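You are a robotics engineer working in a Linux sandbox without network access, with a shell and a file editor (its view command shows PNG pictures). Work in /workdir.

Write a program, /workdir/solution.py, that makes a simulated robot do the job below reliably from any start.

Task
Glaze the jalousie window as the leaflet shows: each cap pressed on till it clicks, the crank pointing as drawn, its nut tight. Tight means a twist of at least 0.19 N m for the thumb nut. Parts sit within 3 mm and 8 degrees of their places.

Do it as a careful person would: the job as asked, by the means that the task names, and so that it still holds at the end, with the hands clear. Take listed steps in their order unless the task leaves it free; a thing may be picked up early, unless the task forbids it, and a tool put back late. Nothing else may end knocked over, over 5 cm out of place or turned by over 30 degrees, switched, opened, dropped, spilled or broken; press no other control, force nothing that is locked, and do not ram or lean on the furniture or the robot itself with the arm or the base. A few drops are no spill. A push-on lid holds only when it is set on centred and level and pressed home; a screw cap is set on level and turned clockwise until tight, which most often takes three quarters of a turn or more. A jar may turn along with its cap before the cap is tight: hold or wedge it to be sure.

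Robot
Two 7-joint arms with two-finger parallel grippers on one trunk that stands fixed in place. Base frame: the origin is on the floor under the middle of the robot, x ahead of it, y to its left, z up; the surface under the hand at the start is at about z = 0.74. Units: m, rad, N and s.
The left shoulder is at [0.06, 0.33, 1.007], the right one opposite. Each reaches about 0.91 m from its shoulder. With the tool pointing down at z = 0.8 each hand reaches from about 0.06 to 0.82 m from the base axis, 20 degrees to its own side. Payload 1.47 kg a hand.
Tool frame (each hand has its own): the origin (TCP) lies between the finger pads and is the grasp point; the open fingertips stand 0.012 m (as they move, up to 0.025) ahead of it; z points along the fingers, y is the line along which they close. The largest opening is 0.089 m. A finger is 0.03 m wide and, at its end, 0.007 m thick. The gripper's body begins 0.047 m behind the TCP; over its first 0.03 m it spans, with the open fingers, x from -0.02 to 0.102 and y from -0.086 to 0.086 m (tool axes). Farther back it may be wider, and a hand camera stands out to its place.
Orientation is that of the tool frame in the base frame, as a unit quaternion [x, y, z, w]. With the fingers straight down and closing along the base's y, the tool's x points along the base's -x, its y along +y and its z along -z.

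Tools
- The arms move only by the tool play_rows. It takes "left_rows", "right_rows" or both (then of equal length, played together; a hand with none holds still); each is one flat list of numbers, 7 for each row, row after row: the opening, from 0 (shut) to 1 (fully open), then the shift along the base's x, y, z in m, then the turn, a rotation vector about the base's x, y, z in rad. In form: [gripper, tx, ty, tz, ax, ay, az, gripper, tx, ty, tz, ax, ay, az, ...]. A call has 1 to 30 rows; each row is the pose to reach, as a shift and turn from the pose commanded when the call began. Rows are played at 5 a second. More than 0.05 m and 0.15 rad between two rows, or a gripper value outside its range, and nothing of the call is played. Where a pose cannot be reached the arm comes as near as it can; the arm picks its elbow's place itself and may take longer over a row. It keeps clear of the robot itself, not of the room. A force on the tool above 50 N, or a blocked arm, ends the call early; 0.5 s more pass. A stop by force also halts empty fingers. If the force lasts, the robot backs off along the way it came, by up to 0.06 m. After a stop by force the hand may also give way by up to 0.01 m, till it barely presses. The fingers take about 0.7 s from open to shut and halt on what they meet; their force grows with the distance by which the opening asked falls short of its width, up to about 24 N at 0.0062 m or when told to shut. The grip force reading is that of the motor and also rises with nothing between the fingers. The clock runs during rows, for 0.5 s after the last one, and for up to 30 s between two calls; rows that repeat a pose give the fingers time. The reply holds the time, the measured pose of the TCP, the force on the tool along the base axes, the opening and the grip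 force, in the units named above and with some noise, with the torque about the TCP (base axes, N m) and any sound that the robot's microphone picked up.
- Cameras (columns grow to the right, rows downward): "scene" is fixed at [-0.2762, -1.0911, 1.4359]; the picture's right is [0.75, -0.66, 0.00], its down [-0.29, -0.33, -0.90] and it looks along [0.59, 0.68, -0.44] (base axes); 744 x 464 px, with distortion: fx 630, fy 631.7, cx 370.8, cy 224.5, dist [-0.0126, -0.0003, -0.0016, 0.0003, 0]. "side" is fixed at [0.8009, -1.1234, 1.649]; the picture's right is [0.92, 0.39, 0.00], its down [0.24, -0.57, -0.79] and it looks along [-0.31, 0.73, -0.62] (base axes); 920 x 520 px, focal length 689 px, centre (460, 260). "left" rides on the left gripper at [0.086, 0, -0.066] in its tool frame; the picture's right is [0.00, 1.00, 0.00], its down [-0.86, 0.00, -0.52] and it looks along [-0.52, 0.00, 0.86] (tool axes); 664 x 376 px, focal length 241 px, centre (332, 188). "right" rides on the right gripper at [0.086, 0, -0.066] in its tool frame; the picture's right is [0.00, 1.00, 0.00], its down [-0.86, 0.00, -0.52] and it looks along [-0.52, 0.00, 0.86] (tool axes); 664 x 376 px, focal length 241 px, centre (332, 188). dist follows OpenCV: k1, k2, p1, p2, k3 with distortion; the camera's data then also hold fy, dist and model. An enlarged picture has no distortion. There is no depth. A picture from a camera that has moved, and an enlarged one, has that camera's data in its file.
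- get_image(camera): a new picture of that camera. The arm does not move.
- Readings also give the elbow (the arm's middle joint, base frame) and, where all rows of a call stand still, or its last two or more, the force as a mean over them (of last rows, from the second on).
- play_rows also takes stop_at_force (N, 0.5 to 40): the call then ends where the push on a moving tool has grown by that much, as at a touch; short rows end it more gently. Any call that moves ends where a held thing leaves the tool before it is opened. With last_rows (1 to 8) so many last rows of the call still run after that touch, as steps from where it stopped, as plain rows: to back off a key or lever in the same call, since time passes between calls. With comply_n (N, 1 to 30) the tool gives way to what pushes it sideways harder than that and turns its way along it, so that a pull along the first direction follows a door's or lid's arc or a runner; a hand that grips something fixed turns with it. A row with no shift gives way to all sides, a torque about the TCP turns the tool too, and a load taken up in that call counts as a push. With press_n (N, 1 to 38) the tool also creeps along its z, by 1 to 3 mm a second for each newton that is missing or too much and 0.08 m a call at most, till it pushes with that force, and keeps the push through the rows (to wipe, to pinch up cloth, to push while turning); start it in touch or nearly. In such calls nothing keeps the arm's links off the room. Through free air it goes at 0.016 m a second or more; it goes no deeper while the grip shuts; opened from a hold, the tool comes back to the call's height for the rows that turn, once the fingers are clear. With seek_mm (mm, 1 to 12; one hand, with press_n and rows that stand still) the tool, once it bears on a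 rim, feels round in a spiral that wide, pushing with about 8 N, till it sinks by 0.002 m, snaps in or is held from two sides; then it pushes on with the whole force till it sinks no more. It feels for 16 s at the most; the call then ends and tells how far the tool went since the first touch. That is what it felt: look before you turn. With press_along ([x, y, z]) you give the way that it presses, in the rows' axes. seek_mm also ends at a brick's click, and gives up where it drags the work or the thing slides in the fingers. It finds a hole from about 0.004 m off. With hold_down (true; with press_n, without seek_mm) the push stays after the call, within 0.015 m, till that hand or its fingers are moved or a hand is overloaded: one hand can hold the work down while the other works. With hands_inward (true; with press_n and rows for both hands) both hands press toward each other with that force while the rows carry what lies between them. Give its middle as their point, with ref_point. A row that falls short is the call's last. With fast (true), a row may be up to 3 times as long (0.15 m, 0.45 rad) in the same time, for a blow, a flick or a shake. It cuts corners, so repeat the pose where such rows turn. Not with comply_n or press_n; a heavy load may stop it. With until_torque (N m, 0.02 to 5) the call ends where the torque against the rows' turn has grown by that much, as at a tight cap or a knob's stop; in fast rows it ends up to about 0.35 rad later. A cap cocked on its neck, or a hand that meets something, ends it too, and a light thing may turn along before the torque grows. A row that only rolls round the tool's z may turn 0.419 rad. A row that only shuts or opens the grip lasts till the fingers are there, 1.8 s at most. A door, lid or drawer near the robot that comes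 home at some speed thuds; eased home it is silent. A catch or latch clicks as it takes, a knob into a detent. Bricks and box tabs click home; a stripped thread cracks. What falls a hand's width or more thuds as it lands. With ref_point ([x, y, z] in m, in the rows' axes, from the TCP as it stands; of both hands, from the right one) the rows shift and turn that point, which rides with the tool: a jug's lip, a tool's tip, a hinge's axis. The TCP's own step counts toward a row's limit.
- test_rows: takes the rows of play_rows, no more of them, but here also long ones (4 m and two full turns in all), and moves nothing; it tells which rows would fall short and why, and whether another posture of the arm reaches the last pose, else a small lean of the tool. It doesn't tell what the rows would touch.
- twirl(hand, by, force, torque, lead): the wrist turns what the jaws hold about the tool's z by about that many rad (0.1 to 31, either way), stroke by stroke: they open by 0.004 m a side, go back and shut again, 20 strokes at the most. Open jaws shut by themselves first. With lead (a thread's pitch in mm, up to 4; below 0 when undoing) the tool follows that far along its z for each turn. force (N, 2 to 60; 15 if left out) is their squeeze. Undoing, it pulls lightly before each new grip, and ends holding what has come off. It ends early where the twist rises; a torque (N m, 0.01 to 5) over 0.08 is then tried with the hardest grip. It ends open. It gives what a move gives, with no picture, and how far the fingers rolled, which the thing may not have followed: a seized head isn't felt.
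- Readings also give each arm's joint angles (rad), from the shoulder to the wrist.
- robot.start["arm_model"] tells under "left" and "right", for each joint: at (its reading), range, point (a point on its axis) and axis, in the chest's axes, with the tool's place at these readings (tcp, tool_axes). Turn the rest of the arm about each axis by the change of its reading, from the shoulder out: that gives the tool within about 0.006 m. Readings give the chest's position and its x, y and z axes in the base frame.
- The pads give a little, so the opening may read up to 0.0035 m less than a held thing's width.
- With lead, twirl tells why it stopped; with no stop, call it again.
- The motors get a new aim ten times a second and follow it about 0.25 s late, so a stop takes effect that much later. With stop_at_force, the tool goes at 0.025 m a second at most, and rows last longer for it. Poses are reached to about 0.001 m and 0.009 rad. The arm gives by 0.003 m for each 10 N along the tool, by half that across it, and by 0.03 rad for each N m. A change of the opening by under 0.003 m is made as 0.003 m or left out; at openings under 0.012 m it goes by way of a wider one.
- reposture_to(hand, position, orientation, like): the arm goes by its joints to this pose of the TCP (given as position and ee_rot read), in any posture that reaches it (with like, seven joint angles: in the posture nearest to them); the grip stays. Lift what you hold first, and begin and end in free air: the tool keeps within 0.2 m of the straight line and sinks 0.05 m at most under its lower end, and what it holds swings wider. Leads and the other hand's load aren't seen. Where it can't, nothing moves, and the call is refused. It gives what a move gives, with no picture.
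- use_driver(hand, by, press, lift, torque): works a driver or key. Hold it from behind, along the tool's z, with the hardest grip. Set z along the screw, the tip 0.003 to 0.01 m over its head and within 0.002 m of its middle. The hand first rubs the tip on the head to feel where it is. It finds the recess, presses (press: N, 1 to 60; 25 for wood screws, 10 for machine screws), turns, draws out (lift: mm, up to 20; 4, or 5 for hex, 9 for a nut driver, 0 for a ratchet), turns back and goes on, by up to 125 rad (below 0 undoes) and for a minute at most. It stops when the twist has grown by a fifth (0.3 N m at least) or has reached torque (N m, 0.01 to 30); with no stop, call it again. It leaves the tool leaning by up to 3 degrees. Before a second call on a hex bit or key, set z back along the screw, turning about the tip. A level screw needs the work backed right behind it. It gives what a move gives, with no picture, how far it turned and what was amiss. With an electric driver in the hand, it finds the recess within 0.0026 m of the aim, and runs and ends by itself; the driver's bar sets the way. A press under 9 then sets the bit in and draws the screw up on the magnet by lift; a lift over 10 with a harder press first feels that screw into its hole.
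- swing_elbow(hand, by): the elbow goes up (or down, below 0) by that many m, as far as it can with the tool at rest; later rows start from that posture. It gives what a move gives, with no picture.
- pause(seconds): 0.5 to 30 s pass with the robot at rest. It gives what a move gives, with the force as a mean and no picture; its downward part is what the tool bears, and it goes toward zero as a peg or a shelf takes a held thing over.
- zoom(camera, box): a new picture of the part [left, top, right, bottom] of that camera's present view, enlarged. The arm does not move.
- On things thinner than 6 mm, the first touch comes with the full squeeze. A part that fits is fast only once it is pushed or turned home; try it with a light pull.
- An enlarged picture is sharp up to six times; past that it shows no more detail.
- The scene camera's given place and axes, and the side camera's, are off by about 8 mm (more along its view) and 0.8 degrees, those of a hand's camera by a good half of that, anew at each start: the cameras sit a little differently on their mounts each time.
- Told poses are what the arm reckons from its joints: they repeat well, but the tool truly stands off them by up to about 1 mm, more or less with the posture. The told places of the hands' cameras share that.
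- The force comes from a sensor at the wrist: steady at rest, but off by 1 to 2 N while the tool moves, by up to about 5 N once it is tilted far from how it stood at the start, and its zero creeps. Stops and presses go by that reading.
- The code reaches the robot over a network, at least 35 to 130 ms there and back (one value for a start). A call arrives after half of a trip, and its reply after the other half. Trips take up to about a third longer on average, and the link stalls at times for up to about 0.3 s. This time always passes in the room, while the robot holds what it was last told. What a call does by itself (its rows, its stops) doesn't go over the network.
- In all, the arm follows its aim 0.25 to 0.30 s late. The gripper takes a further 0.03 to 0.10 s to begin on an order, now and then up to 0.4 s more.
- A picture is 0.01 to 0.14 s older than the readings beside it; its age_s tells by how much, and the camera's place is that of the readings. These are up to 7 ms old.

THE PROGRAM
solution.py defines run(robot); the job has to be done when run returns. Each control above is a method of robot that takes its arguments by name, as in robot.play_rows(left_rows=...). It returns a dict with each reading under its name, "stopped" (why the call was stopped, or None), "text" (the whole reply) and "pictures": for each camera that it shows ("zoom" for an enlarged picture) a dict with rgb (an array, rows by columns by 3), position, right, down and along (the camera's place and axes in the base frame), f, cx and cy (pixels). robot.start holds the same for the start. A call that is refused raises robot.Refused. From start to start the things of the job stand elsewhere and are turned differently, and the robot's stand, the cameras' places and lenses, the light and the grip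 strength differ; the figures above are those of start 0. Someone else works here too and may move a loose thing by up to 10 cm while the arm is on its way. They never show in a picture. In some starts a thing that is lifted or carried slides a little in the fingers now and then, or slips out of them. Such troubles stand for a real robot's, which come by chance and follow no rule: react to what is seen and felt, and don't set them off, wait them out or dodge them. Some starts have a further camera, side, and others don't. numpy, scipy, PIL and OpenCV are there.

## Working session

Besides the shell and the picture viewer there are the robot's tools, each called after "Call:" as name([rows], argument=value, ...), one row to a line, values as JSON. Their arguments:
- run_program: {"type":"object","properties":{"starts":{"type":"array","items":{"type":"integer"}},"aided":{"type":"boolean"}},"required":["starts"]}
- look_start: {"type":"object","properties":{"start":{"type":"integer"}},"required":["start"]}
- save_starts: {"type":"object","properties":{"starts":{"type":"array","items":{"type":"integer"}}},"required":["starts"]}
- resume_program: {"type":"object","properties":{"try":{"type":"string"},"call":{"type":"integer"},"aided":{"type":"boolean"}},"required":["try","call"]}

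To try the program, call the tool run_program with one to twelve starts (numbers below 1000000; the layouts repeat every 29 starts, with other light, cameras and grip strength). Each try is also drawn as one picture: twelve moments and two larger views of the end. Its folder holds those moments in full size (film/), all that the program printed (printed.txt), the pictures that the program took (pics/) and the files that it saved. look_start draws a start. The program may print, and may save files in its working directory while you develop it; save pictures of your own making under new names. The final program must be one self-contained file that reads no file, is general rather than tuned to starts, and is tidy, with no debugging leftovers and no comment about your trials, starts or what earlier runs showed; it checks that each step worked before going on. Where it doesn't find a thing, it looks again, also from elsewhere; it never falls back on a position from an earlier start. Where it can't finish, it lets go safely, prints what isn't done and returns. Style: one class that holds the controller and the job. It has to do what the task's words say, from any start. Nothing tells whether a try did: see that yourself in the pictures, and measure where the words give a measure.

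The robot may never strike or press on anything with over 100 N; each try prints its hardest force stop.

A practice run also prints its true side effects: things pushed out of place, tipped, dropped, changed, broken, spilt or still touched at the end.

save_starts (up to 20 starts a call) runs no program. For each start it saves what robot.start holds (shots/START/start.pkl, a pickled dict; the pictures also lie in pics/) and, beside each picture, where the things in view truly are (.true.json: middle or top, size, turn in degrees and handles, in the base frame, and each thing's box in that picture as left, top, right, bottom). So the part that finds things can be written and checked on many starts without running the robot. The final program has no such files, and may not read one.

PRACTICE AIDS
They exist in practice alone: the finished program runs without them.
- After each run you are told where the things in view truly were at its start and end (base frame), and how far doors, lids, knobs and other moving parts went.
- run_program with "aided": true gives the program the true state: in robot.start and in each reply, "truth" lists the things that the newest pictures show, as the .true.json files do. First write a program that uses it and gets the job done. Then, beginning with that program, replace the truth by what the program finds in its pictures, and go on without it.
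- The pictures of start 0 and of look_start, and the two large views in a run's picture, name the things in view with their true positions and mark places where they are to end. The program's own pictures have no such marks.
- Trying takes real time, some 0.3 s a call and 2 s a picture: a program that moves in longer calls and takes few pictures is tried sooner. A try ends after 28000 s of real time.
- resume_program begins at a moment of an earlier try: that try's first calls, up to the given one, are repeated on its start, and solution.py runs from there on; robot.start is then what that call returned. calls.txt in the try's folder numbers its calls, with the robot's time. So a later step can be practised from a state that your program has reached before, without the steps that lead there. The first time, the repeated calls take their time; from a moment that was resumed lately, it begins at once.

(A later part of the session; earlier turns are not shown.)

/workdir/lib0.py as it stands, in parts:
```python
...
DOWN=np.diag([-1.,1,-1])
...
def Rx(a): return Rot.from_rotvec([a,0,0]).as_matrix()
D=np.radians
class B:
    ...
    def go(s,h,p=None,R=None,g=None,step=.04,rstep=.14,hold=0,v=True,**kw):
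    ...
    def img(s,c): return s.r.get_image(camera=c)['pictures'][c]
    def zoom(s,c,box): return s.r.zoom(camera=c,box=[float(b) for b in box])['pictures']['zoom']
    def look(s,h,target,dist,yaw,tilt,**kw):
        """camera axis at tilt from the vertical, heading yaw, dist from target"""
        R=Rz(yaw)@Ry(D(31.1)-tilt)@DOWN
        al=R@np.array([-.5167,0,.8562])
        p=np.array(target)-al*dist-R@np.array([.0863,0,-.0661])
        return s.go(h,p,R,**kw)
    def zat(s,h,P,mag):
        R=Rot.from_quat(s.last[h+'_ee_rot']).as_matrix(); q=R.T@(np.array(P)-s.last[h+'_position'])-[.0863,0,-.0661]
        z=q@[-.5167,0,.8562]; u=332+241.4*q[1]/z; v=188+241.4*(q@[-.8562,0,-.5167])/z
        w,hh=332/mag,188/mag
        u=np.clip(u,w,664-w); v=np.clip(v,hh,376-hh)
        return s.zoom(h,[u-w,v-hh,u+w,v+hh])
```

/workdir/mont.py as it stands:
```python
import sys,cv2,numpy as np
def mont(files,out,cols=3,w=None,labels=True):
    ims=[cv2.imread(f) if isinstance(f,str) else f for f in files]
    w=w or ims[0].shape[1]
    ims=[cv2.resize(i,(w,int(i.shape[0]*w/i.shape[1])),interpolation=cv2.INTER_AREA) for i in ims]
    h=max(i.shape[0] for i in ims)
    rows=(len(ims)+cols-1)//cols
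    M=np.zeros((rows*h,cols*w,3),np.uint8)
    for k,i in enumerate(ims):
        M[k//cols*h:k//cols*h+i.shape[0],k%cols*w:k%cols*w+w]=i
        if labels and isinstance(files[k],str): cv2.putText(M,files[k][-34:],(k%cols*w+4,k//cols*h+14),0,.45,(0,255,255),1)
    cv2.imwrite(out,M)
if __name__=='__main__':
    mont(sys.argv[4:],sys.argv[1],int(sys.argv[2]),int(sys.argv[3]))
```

```bash
cd /workdir; cat > vis0.py <<'E'
import json,glob,numpy as np,cv2
from scipy.spatial.transform import Rotation as Rot
from scipy.optimize import least_squares
from scipy.ndimage import map_coordinates
np.set_printoptions(precision=4,suppress=True,linewidth=200)
def Rz(a): return Rot.from_rotvec([0,0,a]).as_matrix()
class V:
    def __init__(s,f):
        c=json.load(open(f.replace('.png','.json'))); s.name=f
        s.bgr=cv2.imread(f); s.M0=Rot.from_matrix(np.array([c['right'],c['down'],c['along']])).as_matrix(); s.p0=np.array(c['position'])
        s.f=c['f'];s.c=np.array([c['cx'],c['cy']])
        s.im=cv2.GaussianBlur(s.bgr.astype(np.float32),(0,0),.8)
        s.cal(np.zeros(6))
    def cal(s,k):
        s.M=Rot.from_rotvec(k[:3]).as_matrix()@s.M0; s.p=s.p0+s.M0.T@k[3:6]
    def proj(s,P):
        q=(P-s.p)@s.M.T; return q[...,:2]/q[...,2:]*s.f+s.c
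    def ray(s,u,v):
        d=s.M.T@[(u-s.c[0])/s.f,(v-s.c[1])/s.f,1]; return d/np.linalg.norm(d)
    def hit(s,u,v,z):
        d=s.ray(u,v); return s.p+d*(z-s.p[2])/d[2]
def hidden(P,eye,boxes,eps=3e-4):
    d=eye-P; h=np.zeros(len(P),bool)
    for lo,hi in boxes:
        with np.errstate(all='ignore'):
            a=(np.array(lo)+eps-P)/d;b=(np.array(hi)-eps-P)/d
        t0=np.minimum(a,b).max(1);t1=np.maximum(a,b).min(1)
        h|=(t1>np.maximum(t0,0))&(t0<1)
    return h
def search(v,uv,n,r,k=3):
    s=np.arange(-r-1,r+1.01,.5); t=np.c_[-n[:,1],n[:,0]]
    prof=0
    for o in(-1.5,0,1.5):
        q=uv[:,None]+n[:,None]*s[None,:,None]+o*t[:,None]
        prof=prof+cv2.remap(v.im,q[...,0].astype(np.float32),q[...,1].astype(np.float32),cv2.INTER_LINEAR,borderMode=cv2.BORDER_REPLICATE)/3
    g=np.linalg.norm(prof[:,2:]-prof[:,:-2],axis=2); s=s[1:-1]
    pk=(g[:,1:-1]>=g[:,:-2])&(g[:,1:-1]>g[:,2:])&(g[:,1:-1]>4)
    sub=(g[:,2:]-g[:,:-2])/(2*(2*g[:,1:-1]-g[:,2:]-g[:,:-2])+1e-6)*.5
    sc=np.where(pk,g[:,1:-1],0)*np.exp(-.5*(s[1:-1]/r*1.5)**2)
    i=sc.argmax(1);a=np.arange(len(uv))
    return s[1:-1][i]+sub[a,i],sc[a,i]
E
cat > fitdim.py <<'E'
from vis0 import *
import sys
P0=dict(x=.4653,y=0,a=0,z=.74,W=.129,L=.2136,bw=.018,ew=.014,H=.045,cy=-.0995,cs=.0867,cz=.118,cb=.1115,cw=.0065,cd=.016,c0=.012,sx=-.1026,sy=-.175,sz=.08,sr=.003)
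def model(p):
    E=[];B=[]
    W,L,H=p['W'],p['L'],p['H']
    for s in(-1,1):
        E+=[([s*W,-L,H],[s*W,L,H],24),([-W,s*L,H],[W,s*L,H],16),([-.08,s*(L-p['ew']),H],[.1,s*(L-p['ew']),H],12)]
        for t in(-1,1): E+=[([s*W,t*L,0],[s*W,t*L,H],3)]
        B+=[((min(s*W,s*(W-p['bw'])),-L,0),(max(s*W,s*(W-p['bw'])),L,H)),((-W,min(s*L,s*(L-p['ew'])),0),(W,max(s*L,s*(L-p['ew'])),H))]
        for k in range(4):
            y=p['cy']+k*p['cs'];b=s*p['cb'];f=s*(p['cb']-p['cd']);z=p['cz'];w=p['cw']
            E+=[([b,y-w,z],[b,y+w,z],5)]
            for t in(-1,1):
                E+=[([b,y+t*w,z],[f,y+t*w,z],5),([b,y+t*w,z],[b,y+t*w,.06],8),([f,y+t*w,z],[f,y+t*w,.03],8)]
            E+=[([f,y-w,p['c0']],[f,y+w,p['c0']],4)]
            B+=[((min(b,f),y-w,p['c0']),(max(b,f),y+w,z))]
    an=np.linspace(0,2*np.pi,17)
    for a,b in zip(an[:-1],an[1:]):
        E+=[([p['sx']+p['sr']*np.cos(a),p['sy']+p['sr']*np.sin(a),p['sz']],[p['sx']+p['sr']*np.cos(b),p['sy']+p['sr']*np.sin(b),p['sz']],1)]
    P=[];T=[]
    for a,b,n in E:
        a=np.array(a);b=np.array(b);t=(np.arange(n)+.5)/n
        P.append(a+np.outer(t,b-a));T.append(np.tile((b-a)/np.linalg.norm(b-a),(n,1)))
    return np.vstack(P),np.vstack(T),B
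def world(p,P): return P@Rz(p['a']).T+[p['x'],p['y'],p['z']]
def fit(views,p,k,free,radii,fk=True):
    for r in radii:
        P,T,B=model(p);obs=[]
        for v in views:
            v.cal(k);eye=Rz(p['a']).T@(v.p-[p['x'],p['y'],p['z']])
            uv=v.proj(world(p,P));t=v.proj(world(p,P+T*1e-3))-uv;t/=np.linalg.norm(t,axis=1)[:,None]
            full=(uv-v.c)/v.f*241.4+[332,188]
            ok=~hidden(P,eye,B)&(uv>8).all(1)&(uv<[656,368]).all(1)&~((full[:,1]>230)&((abs(full[:,0]-332)>70)))
            if ok.sum()==0: continue
            n=np.c_[-t[:,1],t[:,0]][ok];sc=v.f/np.linalg.norm(world(p,P[ok])-v.p,axis=1)
            o,g=search(v,uv[ok],n,max(2.5,r*np.median(sc)))
            m=g>3
            obs.append((v,np.where(ok)[0][m],n[m],(uv[ok]+n*o[:,None])[m],sc[m]))
        def res(x):
            q={**p,**dict(zip(free,x))};Pw=world(q,model(q)[0]);o=[]
            for v,i,n,u,sc in obs:
                v.cal(x[len(free):] if fk else k);o.append(((v.proj(Pw[i])-u)*n).sum(1)/sc*1e3)
            return np.concatenate(o)
        s=least_squares(res,[p[f] for f in free]+(list(k) if fk else []),loss='cauchy',f_scale=max(.25,r*300),x_scale=1e-3,max_nfev=12)
        p={**p,**dict(zip(free,s.x))};k=s.x[len(free):] if fk else k
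        print(r,len(s.fun),np.median(abs(s.fun)),k*1e3)
    return p,k
def draw(v,p,k):
    v.cal(k);P,T,B=model(p);eye=Rz(p['a']).T@(v.p-[p['x'],p['y'],p['z']]);im=v.bgr.copy()
    for u in v.proj(world(p,P[~hidden(P,eye,B)])):
        if abs(u).max()<2000: cv2.circle(im,tuple((u*16).astype(int)),16,(0,0,255),-1,cv2.LINE_AA,4)
    return im
if __name__=='__main__':
    views=[V(f) for f in sorted(glob.glob('runs/004_start0/pics/*.png')) if '000_' not in f]
    p,k=fit(views,P0,np.zeros(6),['x','y','a'],[.006,.004,.003])
    p,k=fit(views,p,k,[f for f in P0 if f not in('z','bw')],[.003,.002,.0015,.001,.001])
    print({a:round(float(b),5) for a,b in p.items()})
    import pickle;pickle.dump((p,k),open('dim.pkl','wb'))
    from mont import mont
    mont([draw(views[i],p,k) for i in(1,5,7,11,15,23)],'v/a.png',2,664)
E
time python3 fitdim.py
```

```text
0.006 3641 1.5357229246329185 [ 4.9354  3.0243  5.9914 -0.7523 -1.0729 -0.4175]
0.004 3727 1.1356688612513446 [ 3.5898  3.6901  1.0388 -1.6015 -0.3846 -0.3777]
0.003 3805 0.9997273207009703 [ 2.615   3.2813  0.0134 -2.2049  0.0218  0.0142]
0.003 3816 0.7951687831267235 [  3.3463   2.4258  -2.3391  -2.9504  -0.1362 -29.2549]
0.002 3811 0.7916257372460538 [  3.9554   1.7331  -2.7755  -3.3537  -0.3188 -34.484 ]
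0.0015 3757 0.7561371338814469 [  4.2657   1.6176  -3.6001  -3.4484  -0.4022 -33.6775]
0.001 3633 0.6503997205620348 [  4.4326   1.5963  -3.8614  -3.4591  -0.4681 -33.3899]
0.001 3634 0.6422875725943828 [  4.4864   1.1338  -3.1632  -3.6728  -0.4639 -35.5429]
{'x': 0.46523, 'y': -0.00337, 'a': 0.00064, 'z': 0.74, 'W': 0.14235, 'L': 0.23795, 'bw': 0.018, 'ew': 0.01666, 'H': 0.04186, 'cy': -0.11059, 'cs': 0.09568, 'cz': 0.12536, 'cb': 0.12277, 'cw': 0.00627, 'cd': 0.01718, 'c0': 0.0094, 'sx': -0.11356, 'sy': -0.19579, 'sz': 0.08146, 'sr': 0.00218}
real	0m4.536s
user	0m7.754s
sys	0m0.224s
```

View /workdir/v/a.png

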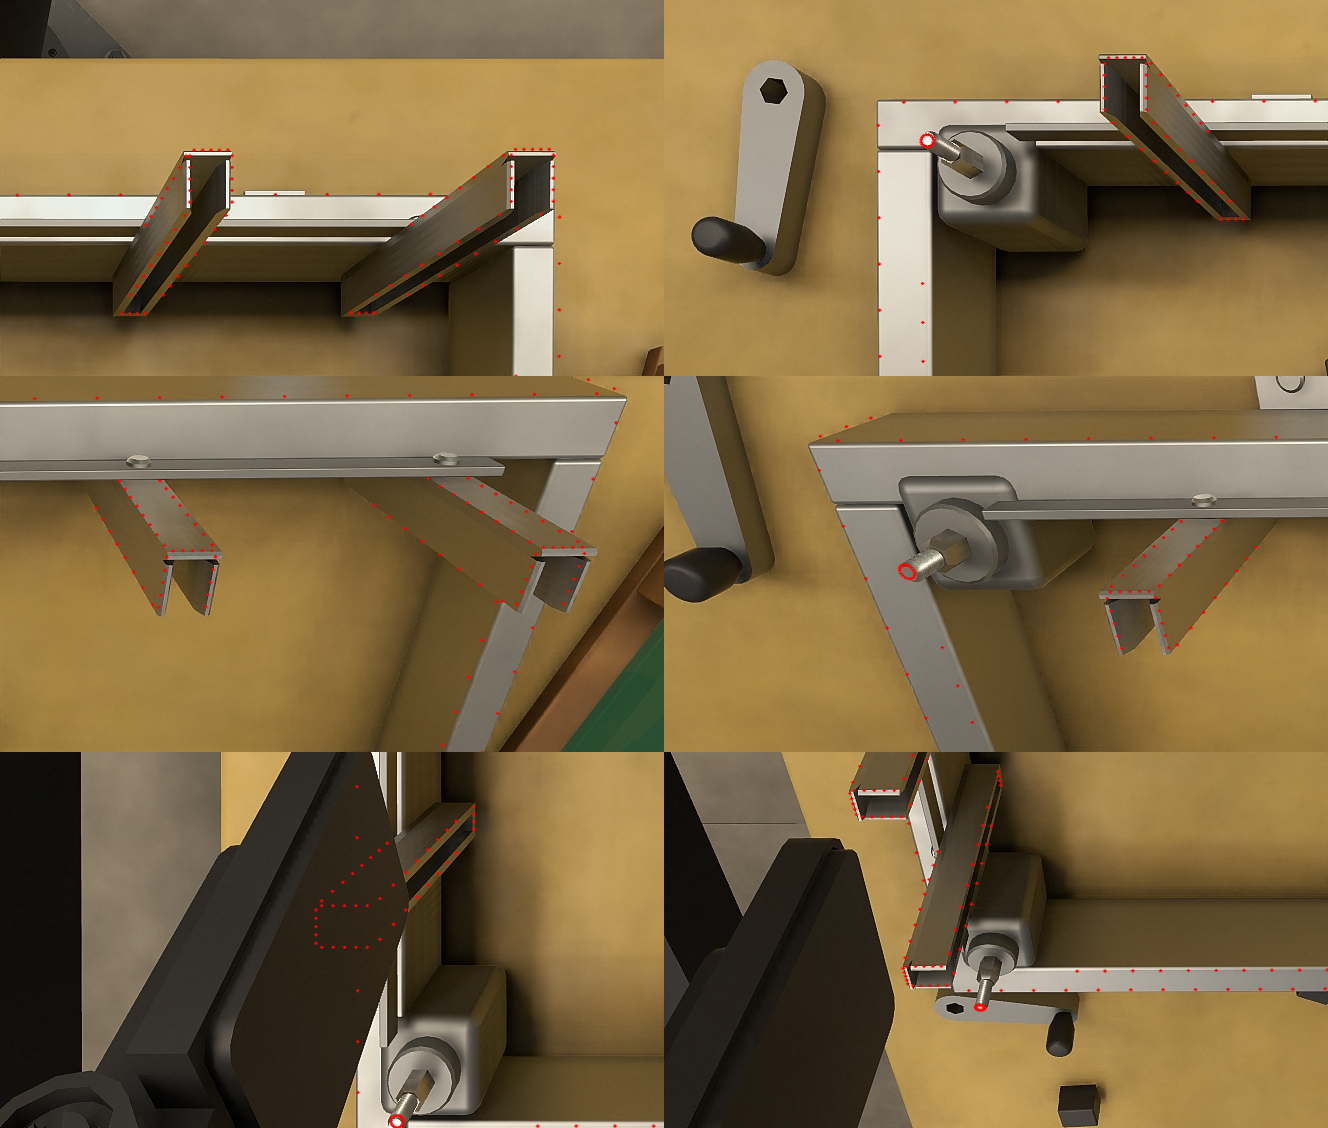

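```bash
cd /workdir; cat > e1.py <<'E'
def run(robot):
    b=B(robot)
    b.go('left',[.3,.5,1.15],v=0)
    cl=[[x,y,.858] for x in(.362,.569) for y in(-.0995,-.013,.0735,.16)]+[[.3627,-.175,.81],[.337,-.213,.785],[.337,.213,.785],[.594,.213,.785],[.594,-.213,.785]]
    for yaw,pts in[(0,[(.40,-.15,.94),(.40,.12,.94),(.56,.12,.94),(.56,-.1,1.0)]),(-90,[(.47,-.16,.94),(.40,.05,1.0)]),(-180,[(.5,.12,.94),(.36,-.14,.94)]),(-270,[(.47,.1,.94)])]:
        for p in pts:
            b.go('right',p,Rz(D(yaw))@DOWN if yaw>-270 else Rz(D(-260))@DOWN,v=0,hold=2)
            im=b.img('right'); M=np.array([im['right'],im['down'],im['along']])
            R=Rot.from_quat(b.last['right_ee_rot']).as_matrix()
            print(R.T@(im['position']-b.last['right_position']))
            for P in cl:
                q=M@(P-im['position']);u=q[:2]/q[2]*241.4
                if q[2]>0 and abs(u[0])<280 and -170<u[1]<45: b.zat('right',P,4)
E
cat lib0.py e1.py > solution.py
```

```text
(no output)
```

Call:
run_program(starts=[0])

```text
start 0: the program ran to its end; ended at 29 s after 59 calls; force stops 0; side effects: none; picture: runs/005_start0/film.png
truly, at the start (base frame, m): green slat middle [0.49, 0.353, 0.798], turned -105.0 degrees; green slat middle [0.47, 0.276, 0.798], turned -105.0 degrees; frosted slat middle [0.501, 0.392, 0.798], turned -105.0 degrees; frosted slat middle [0.48, 0.315, 0.798], turned -105.0 degrees; window crank middle [0.346, -0.29, 0.757], turned -8.0 degrees; clip cap middle [0.43, -0.058, 0.748], turned -169.0 degrees; clip cap middle [0.469, 0.018, 0.748], turned 69.0 degrees; clip cap middle [0.664, -0.385, 0.748], turned 147.0 degrees; clip cap middle [0.573, -0.29, 0.748], turned 19.0 degrees; clip cap middle [0.378, -0.396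, 0.748], turned -85.0 degrees; clip cap middle [0.525, -0.263, 0.748], turned -26.0 degrees; clip cap middle [0.518, -0.022, 0.748], turned -7.0 degrees; clip cap middle [0.642, -0.029, 0.748], turned -114.0 degrees; thumb nut middle [0.545, -0.528, 0.747], turned -17.0 degrees; slat holder middle [0.485, 0.334, 0.76], turned -105.0 degrees
truly, at the end (base frame, m): green slat middle [0.49, 0.353, 0.798], turned -105.0 degrees; green slat middle [0.47, 0.276, 0.798], turned -105.0 degrees; frosted slat middle [0.501, 0.392, 0.798], turned -105.0 degrees; frosted slat middle [0.48, 0.315, 0.798], turned -105.0 degrees; window crank middle [0.346, -0.29, 0.757], turned -8.0 degrees; clip cap middle [0.43, -0.058, 0.748], turned -169.0 degrees; clip cap middle [0.469, 0.018, 0.748], turned 69.0 degrees; clip cap middle [0.664, -0.385, 0.748], turned 147.0 degrees; clip cap middle [0.573, -0.29, 0.748], turned 19.0 degrees; clip cap middle [0.378, -0.396, 0.748], turned -85.0 degrees; clip cap middle [0.525, -0.263, 0.748], turned -26.0 degrees; clip cap middle [0.518, -0.022, 0.748], turned -7.0 degrees; clip cap middle [0.642, -0.029, 0.748], turned -114.0 degrees; thumb nut middle [0.545, -0.528, 0.747], turned -17.0 degrees; slat holder middle [0.485, 0.334, 0.76], turned -105.0 degrees; leaflet middle [0.783, 0.003, 0.873], turned -94.0 degrees
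[ 0.0863  0.0006 -0.0664]
[ 0.0865  0.0002 -0.0662]
[ 0.0863  0.0003 -0.0665]
[ 0.086   0.0002 -0.0664]
[ 0.0869  0.0004 -0.0662]
[ 0.0867  0.     -0.0661]
[ 0.0861 -0.0002 -0.0661]
[ 0.0866 -0.     -0.0665]
[ 0.0863 -0.0003 -0.0663]
```

```bash
cd /workdir; cat > e1.py <<'E'
def run(robot):
    b=B(robot)
    b.go('left',[.3,.5,1.15],v=0)
    h='right'
    b.go(h,[.4,-.3,1.05],Rz(D(-170))@DOWN,v=0)
    # spindle from the side
    b.look(h,[.3627,-.175,.805],.2,D(-270),D(65),v=0);b.zat(h,[.3627,-.175,.805],6)
    b.zat(h,[.362,-.0995,.85],6)
    b.look(h,[.346,-.29,.755],.2,D(-270),D(50),v=0);b.zat(h,[.346,-.29,.755],3)
    b.go(h,[.4,-.35,.95],Rz(D(-170))@DOWN,v=0)
    b.look(h,[.346,-.29,.755],.2,D(-100),D(0),v=0);b.zat(h,[.346,-.29,.755],3)
    b.look(h,[.545,-.528,.747],.17,D(-90),D(45),v=0);b.zat(h,[.545,-.528,.747],6)
    b.look(h,[.378,-.396,.748],.17,D(-40),D(45),v=0);b.zat(h,[.378,-.396,.748],6)
    b.go(h,[.378,-.396,.82],Rz(D(-85))@DOWN,g=.5,hold=2)
    b.img(h)
    b.go(h,[.378,-.396,.767],hold=1)
    b.img(h)
    b.go(h,g=0)
    b.img(h)
    b.go(h,[.378,-.396,.9])
    b.img(h); b.zoom(h,[252,220,412,310])
    b.go(h,[.4,-.15,1.15],Rz(D(-90))@DOWN)
    # left camera looks along -y, level
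    b.look('left',[.4,-.15,1.2],.38,D(20),D(31))  if 0 else None
    b.go('left',[.4,.3,1.2],Rz(D(90))@DOWN)
    R=Rx(D(-90-31.1))@Rz(D(90))@DOWN
    b.go('left',[.4,.12,1.22],Rx(D(-60))@Rz(D(90))@DOWN)
    b.img('left')
    b.go(h,[.4,-.1,1.15],Rx(D(70))@Rz(D(-90))@DOWN)
    b.img('left')
    b.zat('left',np.array([.4,-.1,1.15])+b.R[h][:,2]*.02,6)
E
echo ok
```

```text
ok
```

```bash
cd /workdir; python3 - <<'E'
s=open('e1.py').read()
s=s[:s.index("    b.go(h,[.4,-.15,1.15]")]
s+='''    b.go(h,[.45,-.12,1.06],DOWN)
    b.go('left',[.35,.17,1.12],Rx(D(-90))@DOWN)
    for yaw in(0,-30,-120):
        b.go(h,R=Rz(D(yaw))@DOWN,hold=1)
        b.zat('left',[.45,-.12,1.14],1.6)
    b.go(h,[.42,-.05,1.12],Rz(D(20))@Rx(D(80))@Rz(D(-120))@DOWN)
    b.zat('left',b.p[h]+b.R[h][:,2]*.02,6)
    b.go(h,[.42,-.05,1.12],Rz(D(20))@Rx(D(50))@Rz(D(-120))@DOWN)
    b.zat('left',b.p[h]+b.R[h][:,2]*.02,6)
    b.go(h,[.45,-.12,1.06],Rz(D(-85))@DOWN)
    b.go(h,[.378,-.396,.9])
    b.go(h,[.378,-.396,.767])
    b.go(h,g=.5)
    b.go(h,[.378,-.396,.9])
    b.go(h,[.45,-.12,1.06],Rz(D(-30))@DOWN)
    for g in(1,.6,.4,0):
        b.go(h,g=g)
        b.zat('left',[.45,-.12,1.09],2.5)
        b.img(h)
    b.go(h,R=Rz(D(-120))@DOWN,g=.4,hold=3)
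    b.zat('left',[.45,-.12,1.09],2.5)
'''
open('e1.py','w').write(s)
E
cat lib0.py e1.py > solution.py
sed -i "s#glob.glob('runs/004_start0/pics/\*.png')#glob.glob('runs/005_start0/pics/*.png')#; s#(1,5,7,11,15,23)#(1,2,7,11,15,23)#" fitdim.py; python3 fitdim.py
```

```text
0.006 3578 1.7083637543069567 [-3.0853 -4.4518 -2.4021 -3.0918  0.3535 -0.5588]
0.004 3467 1.1905911046779123 [-5.0507 -7.9045 -3.1555 -4.6732  0.5216 -0.5454]
0.003 3360 1.0100881119705272 [-5.5326 -8.4254 -2.8541 -4.9385  0.4984 -0.6233]
0.003 3374 0.6938225085720138 [ -1.5647  -4.5511  -1.716   -4.2149  43.9825 -75.8867]
0.002 3061 0.6151972026945864 [ -0.6152  -1.6236  -2.3474  -3.7514  49.8908 -86.9176]
0.0015 3039 0.5266418749953784 [ -0.581   -0.0792  -2.554   -3.5184  42.5405 -75.3715]
0.001 3069 0.41390776280472497 [  0.4215   1.3253  -2.696   -3.203   39.7359 -71.4753]
0.001 3214 0.40682974404767924 [  0.5821   1.766   -2.5431  -3.0688  38.1696 -69.1207]
{'x': 0.4657, 'y': -0.0021, 'a': 0.00024, 'z': 0.74, 'W': 0.13104, 'L': 0.21649, 'bw': 0.018, 'ew': 0.01404, 'H': 0.11736, 'cy': -0.10247, 'cs': 0.08815, 'cz': 0.19341, 'cb': 0.1133, 'cw': 0.00619, 'cd': 0.01553, 'c0': 0.0863, 'sx': -0.10491, 'sy': -0.17639, 'sz': 0.15529, 'sr': 0.00369}
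```

Call:
run_program(starts=[0])

```text
start 0: the program ran to its end; ended at 66 s after 55 calls; force stops 0; side effects: none; picture: runs/006_start0/film.png
truly, at the start (base frame, m): green slat middle [0.49, 0.353, 0.798], turned -105.0 degrees; green slat middle [0.47, 0.276, 0.798], turned -105.0 degrees; frosted slat middle [0.501, 0.392, 0.798], turned -105.0 degrees; frosted slat middle [0.48, 0.315, 0.798], turned -105.0 degrees; window crank middle [0.346, -0.29, 0.757], turned -8.0 degrees; clip cap middle [0.43, -0.058, 0.748], turned -169.0 degrees; clip cap middle [0.469, 0.018, 0.748], turned 69.0 degrees; clip cap middle [0.664, -0.385, 0.748], turned 147.0 degrees; clip cap middle [0.573, -0.29, 0.748], turned 19.0 degrees; clip cap middle [0.378, -0.396, 0.748], turned -85.0 degrees; clip cap middle [0.525, -0.263, 0.748], turned -26.0 degrees; clip cap middle [0.518, -0.022, 0.748], turned -7.0 degrees; clip cap middle [0.642, -0.029, 0.748], turned -114.0 degrees; thumb nut middle [0.545, -0.528, 0.747], turned -17.0 degrees; slat holder middle [0.485, 0.334, 0.76], turned -105.0 degrees
truly, at the end (base frame, m): green slat middle [0.49, 0.353, 0.798], turned -105.0 degrees; green slat middle [0.47, 0.276, 0.798], turned -105.0 degrees; frosted slat middle [0.501, 0.392, 0.798], turned -105.0 degrees; frosted slat middle [0.48, 0.315, 0.798], turned -105.0 degrees; window crank middle [0.346, -0.29, 0.757], turned -8.0 degrees; clip cap middle [0.43, -0.058, 0.748], turned -169.0 degrees; clip cap middle [0.469, 0.018, 0.748], turned 69.0 degrees; clip cap middle [0.664, -0.385, 0.748], turned 147.0 degrees; clip cap middle [0.573, -0.29, 0.748], turned 19.0 degrees; clip cap middle [0.379, -0.398, 0.748], turned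 -85.0 degrees; clip cap middle [0.525, -0.263, 0.748], turned -26.0 degrees; clip cap middle [0.518, -0.022, 0.748], turned -7.0 degrees; clip cap middle [0.642, -0.029, 0.748], turned -114.0 degrees; thumb nut middle [0.545, -0.528, 0.747], turned -17.0 degrees; leaflet middle [0.783, 0.003, 0.873], turned -94.0 degrees; slat holder middle [0.485, 0.334, 0.76], turned -105.0 degrees
05, 0.01] w 0.0227 24.4  ["right joints allow a turn about the tool's z of: [4.538, -2.269]"] []
43.5 right [0.42, -0.0495, 1.1195] err [ 0.   0.5 -0.5] F [-0.8, -0.1, 0.0] T [-0.01, -0.02, -0.12] w 0.0227 23.5  ["right joints allow a turn about the tool's z of: [4.538, -1.396]"] []
45.0 right [0.4202, -0.0504, 1.1197] err [ 0.2 -0.4 -0.3] F [-0.7, -0.1, 0.2] T [-0.03, -0.09, -0.07] w 0.0227 23.8  ["right joints allow a turn about the tool's z of: [4.538, -1.571]"] []
47.2 right [0.4499, -0.1198, 1.0606] err [-0.1  0.2  0.6] F [-0.2, 0.2, -0.2] T [-0.04, -0.04, 0.0] w 0.0227 23.9  ["right joints allow a turn about the tool's z of: [5.061, -1.745]"] []
49.8 right [0.3781, -0.3961, 0.8991] err [ 0.1 -0.1 -0.9] F [-0.3, 0.2, 0.0] T [-0.04, -0.05, 0.01] w 0.0227 24.3  ["right joints allow a turn about the tool's z of: [5.934, -1.047]"] []
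51.2 right [0.3788, -0.3954, 0.767] err [0.8 0.6 0. ] F [-0.4, 0.6, 2.9] T [0.04, -0.05, 0.01] w 0.0227 23.9  ["right joints allow a turn about the tool's z of: [5.76, -1.047]"] []
52.2 right [0.3785, -0.3956, 0.767] err [0.5 0.4 0. ] F [-0.4, 0.2, 0.0] T [-0.03, -0.06, 0.01] w 0.0443 0.0  ["right joints allow a turn about the tool's z of: [5.76, -1.047]"] []
53.6 right [0.3784, -0.3957, 0.9001] err [0.4 0.3 0.1] F [-0.2, 0.0, -0.2] T [0.01, -0.02, 0.01] w 0.0443 0.0  ["right joints allow a turn about the tool's z of: [5.934, -1.047]"] []
56.2 right [0.4504, -0.1194, 1.0603] err [0.4 0.6 0.3] F [0.0, 0.2, 0.0] T [-0.02, -0.01, 0.01] w 0.0443 0.1  ["right joints allow a turn about the tool's z of: [6.109, -0.698]"] []
57.5 right [0.4498, -0.1203, 1.0601] err [-0.2 -0.3  0.1] F [-0.2, 0.0, -0.1] T [0.0, -0.03, 0.01] w 0.0888 0.1  ["right joints allow a turn about the tool's z of: [6.109, -0.698]"] []
58.8 right [0.4498, -0.1203, 1.0601] err [-0.2 -0.3  0.1] F [-0.3, 0.0, -0.1] T [0.01, -0.04, 0.0] w 0.0529 0.0  ["right joints allow a turn about the tool's z of: [6.109, -0.698]"] []
60.4 right [0.4498, -0.1203, 1.0601] err [-0.2 -0.3  0.1] F [-0.3, 0.0, -0.2] T [0.01, -0.03, 0.01] w 0.0359 0.1  ["right joints allow a turn about the tool's z of: [6.109, -0.698]"] []
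62.0 right [0.4499, -0.1203, 1.0601] err [-0.1 -0.3  0.1] F [-0.2, 0.1, -0.1] T [-0.01, -0.03, 0.01] w 0.0 19.7  ["right joints allow a turn about the tool's z of: [6.109, -0.698]"] []
65.7 right [0.4503, -0.12, 1.0595] err [ 0.3  0.  -0.5] F [-0.2, 0.0, -0.2] T [-0.01, -0.02, 0.01] w 0.0359 0.0  ["right joints allow a turn about the tool's z of: [4.538, -2.269]"] []
```

View /workdir/v/a.png

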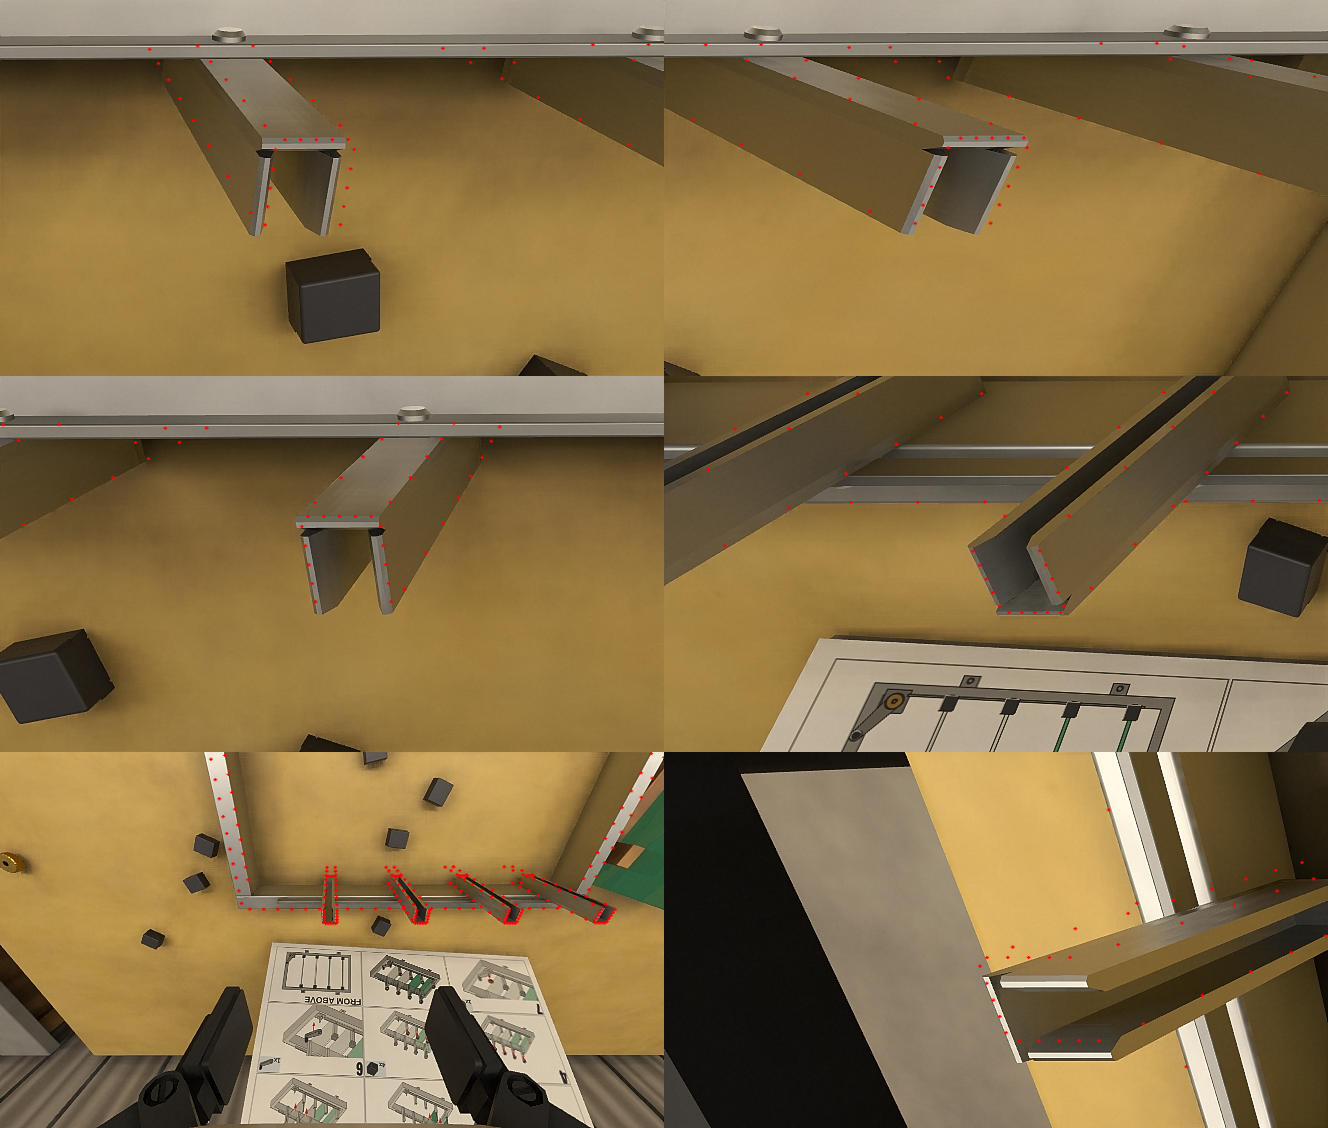

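```bash
cd /workdir; ls runs/006_start0/pics | grep png | tr '\n' ' '; python3 - <<'E'
import cv2,glob
from mont import mont
f=sorted(glob.glob('runs/006_start0/pics/*.png'))[4:]
g=lambda x:(255*(cv2.imread(x)/255.)**.7).astype('uint8')
mont([g(x)[::-1,::-1].copy() for x in f[:6]]+[g(x) for x in f[7:8]+f[9:11]],'v/a.png',3,664)
mont([g(x) for x in f[11:17]+f[20:21]+f[22:23]+f[24:25]],'v/b.png',3,664)
E
```

```text
000_left.png 000_right.png 000_scene.png 000_side.png 005_zoom.png 006_zoom.png 008_zoom.png 012_zoom.png 014_zoom.png 017_zoom.png 019_right.png 021_right.png 023_right.png 026_right.png 027_zoom.png 032_zoom.png 034_zoom.png 037_zoom.png 039_zoom.png 041_zoom.png 051_zoom.png 052_right.png 055_zoom.png 056_right.png 058_zoom.png 059_right.png 061_zoom.png 062_right.png 065_zoom.png 
```

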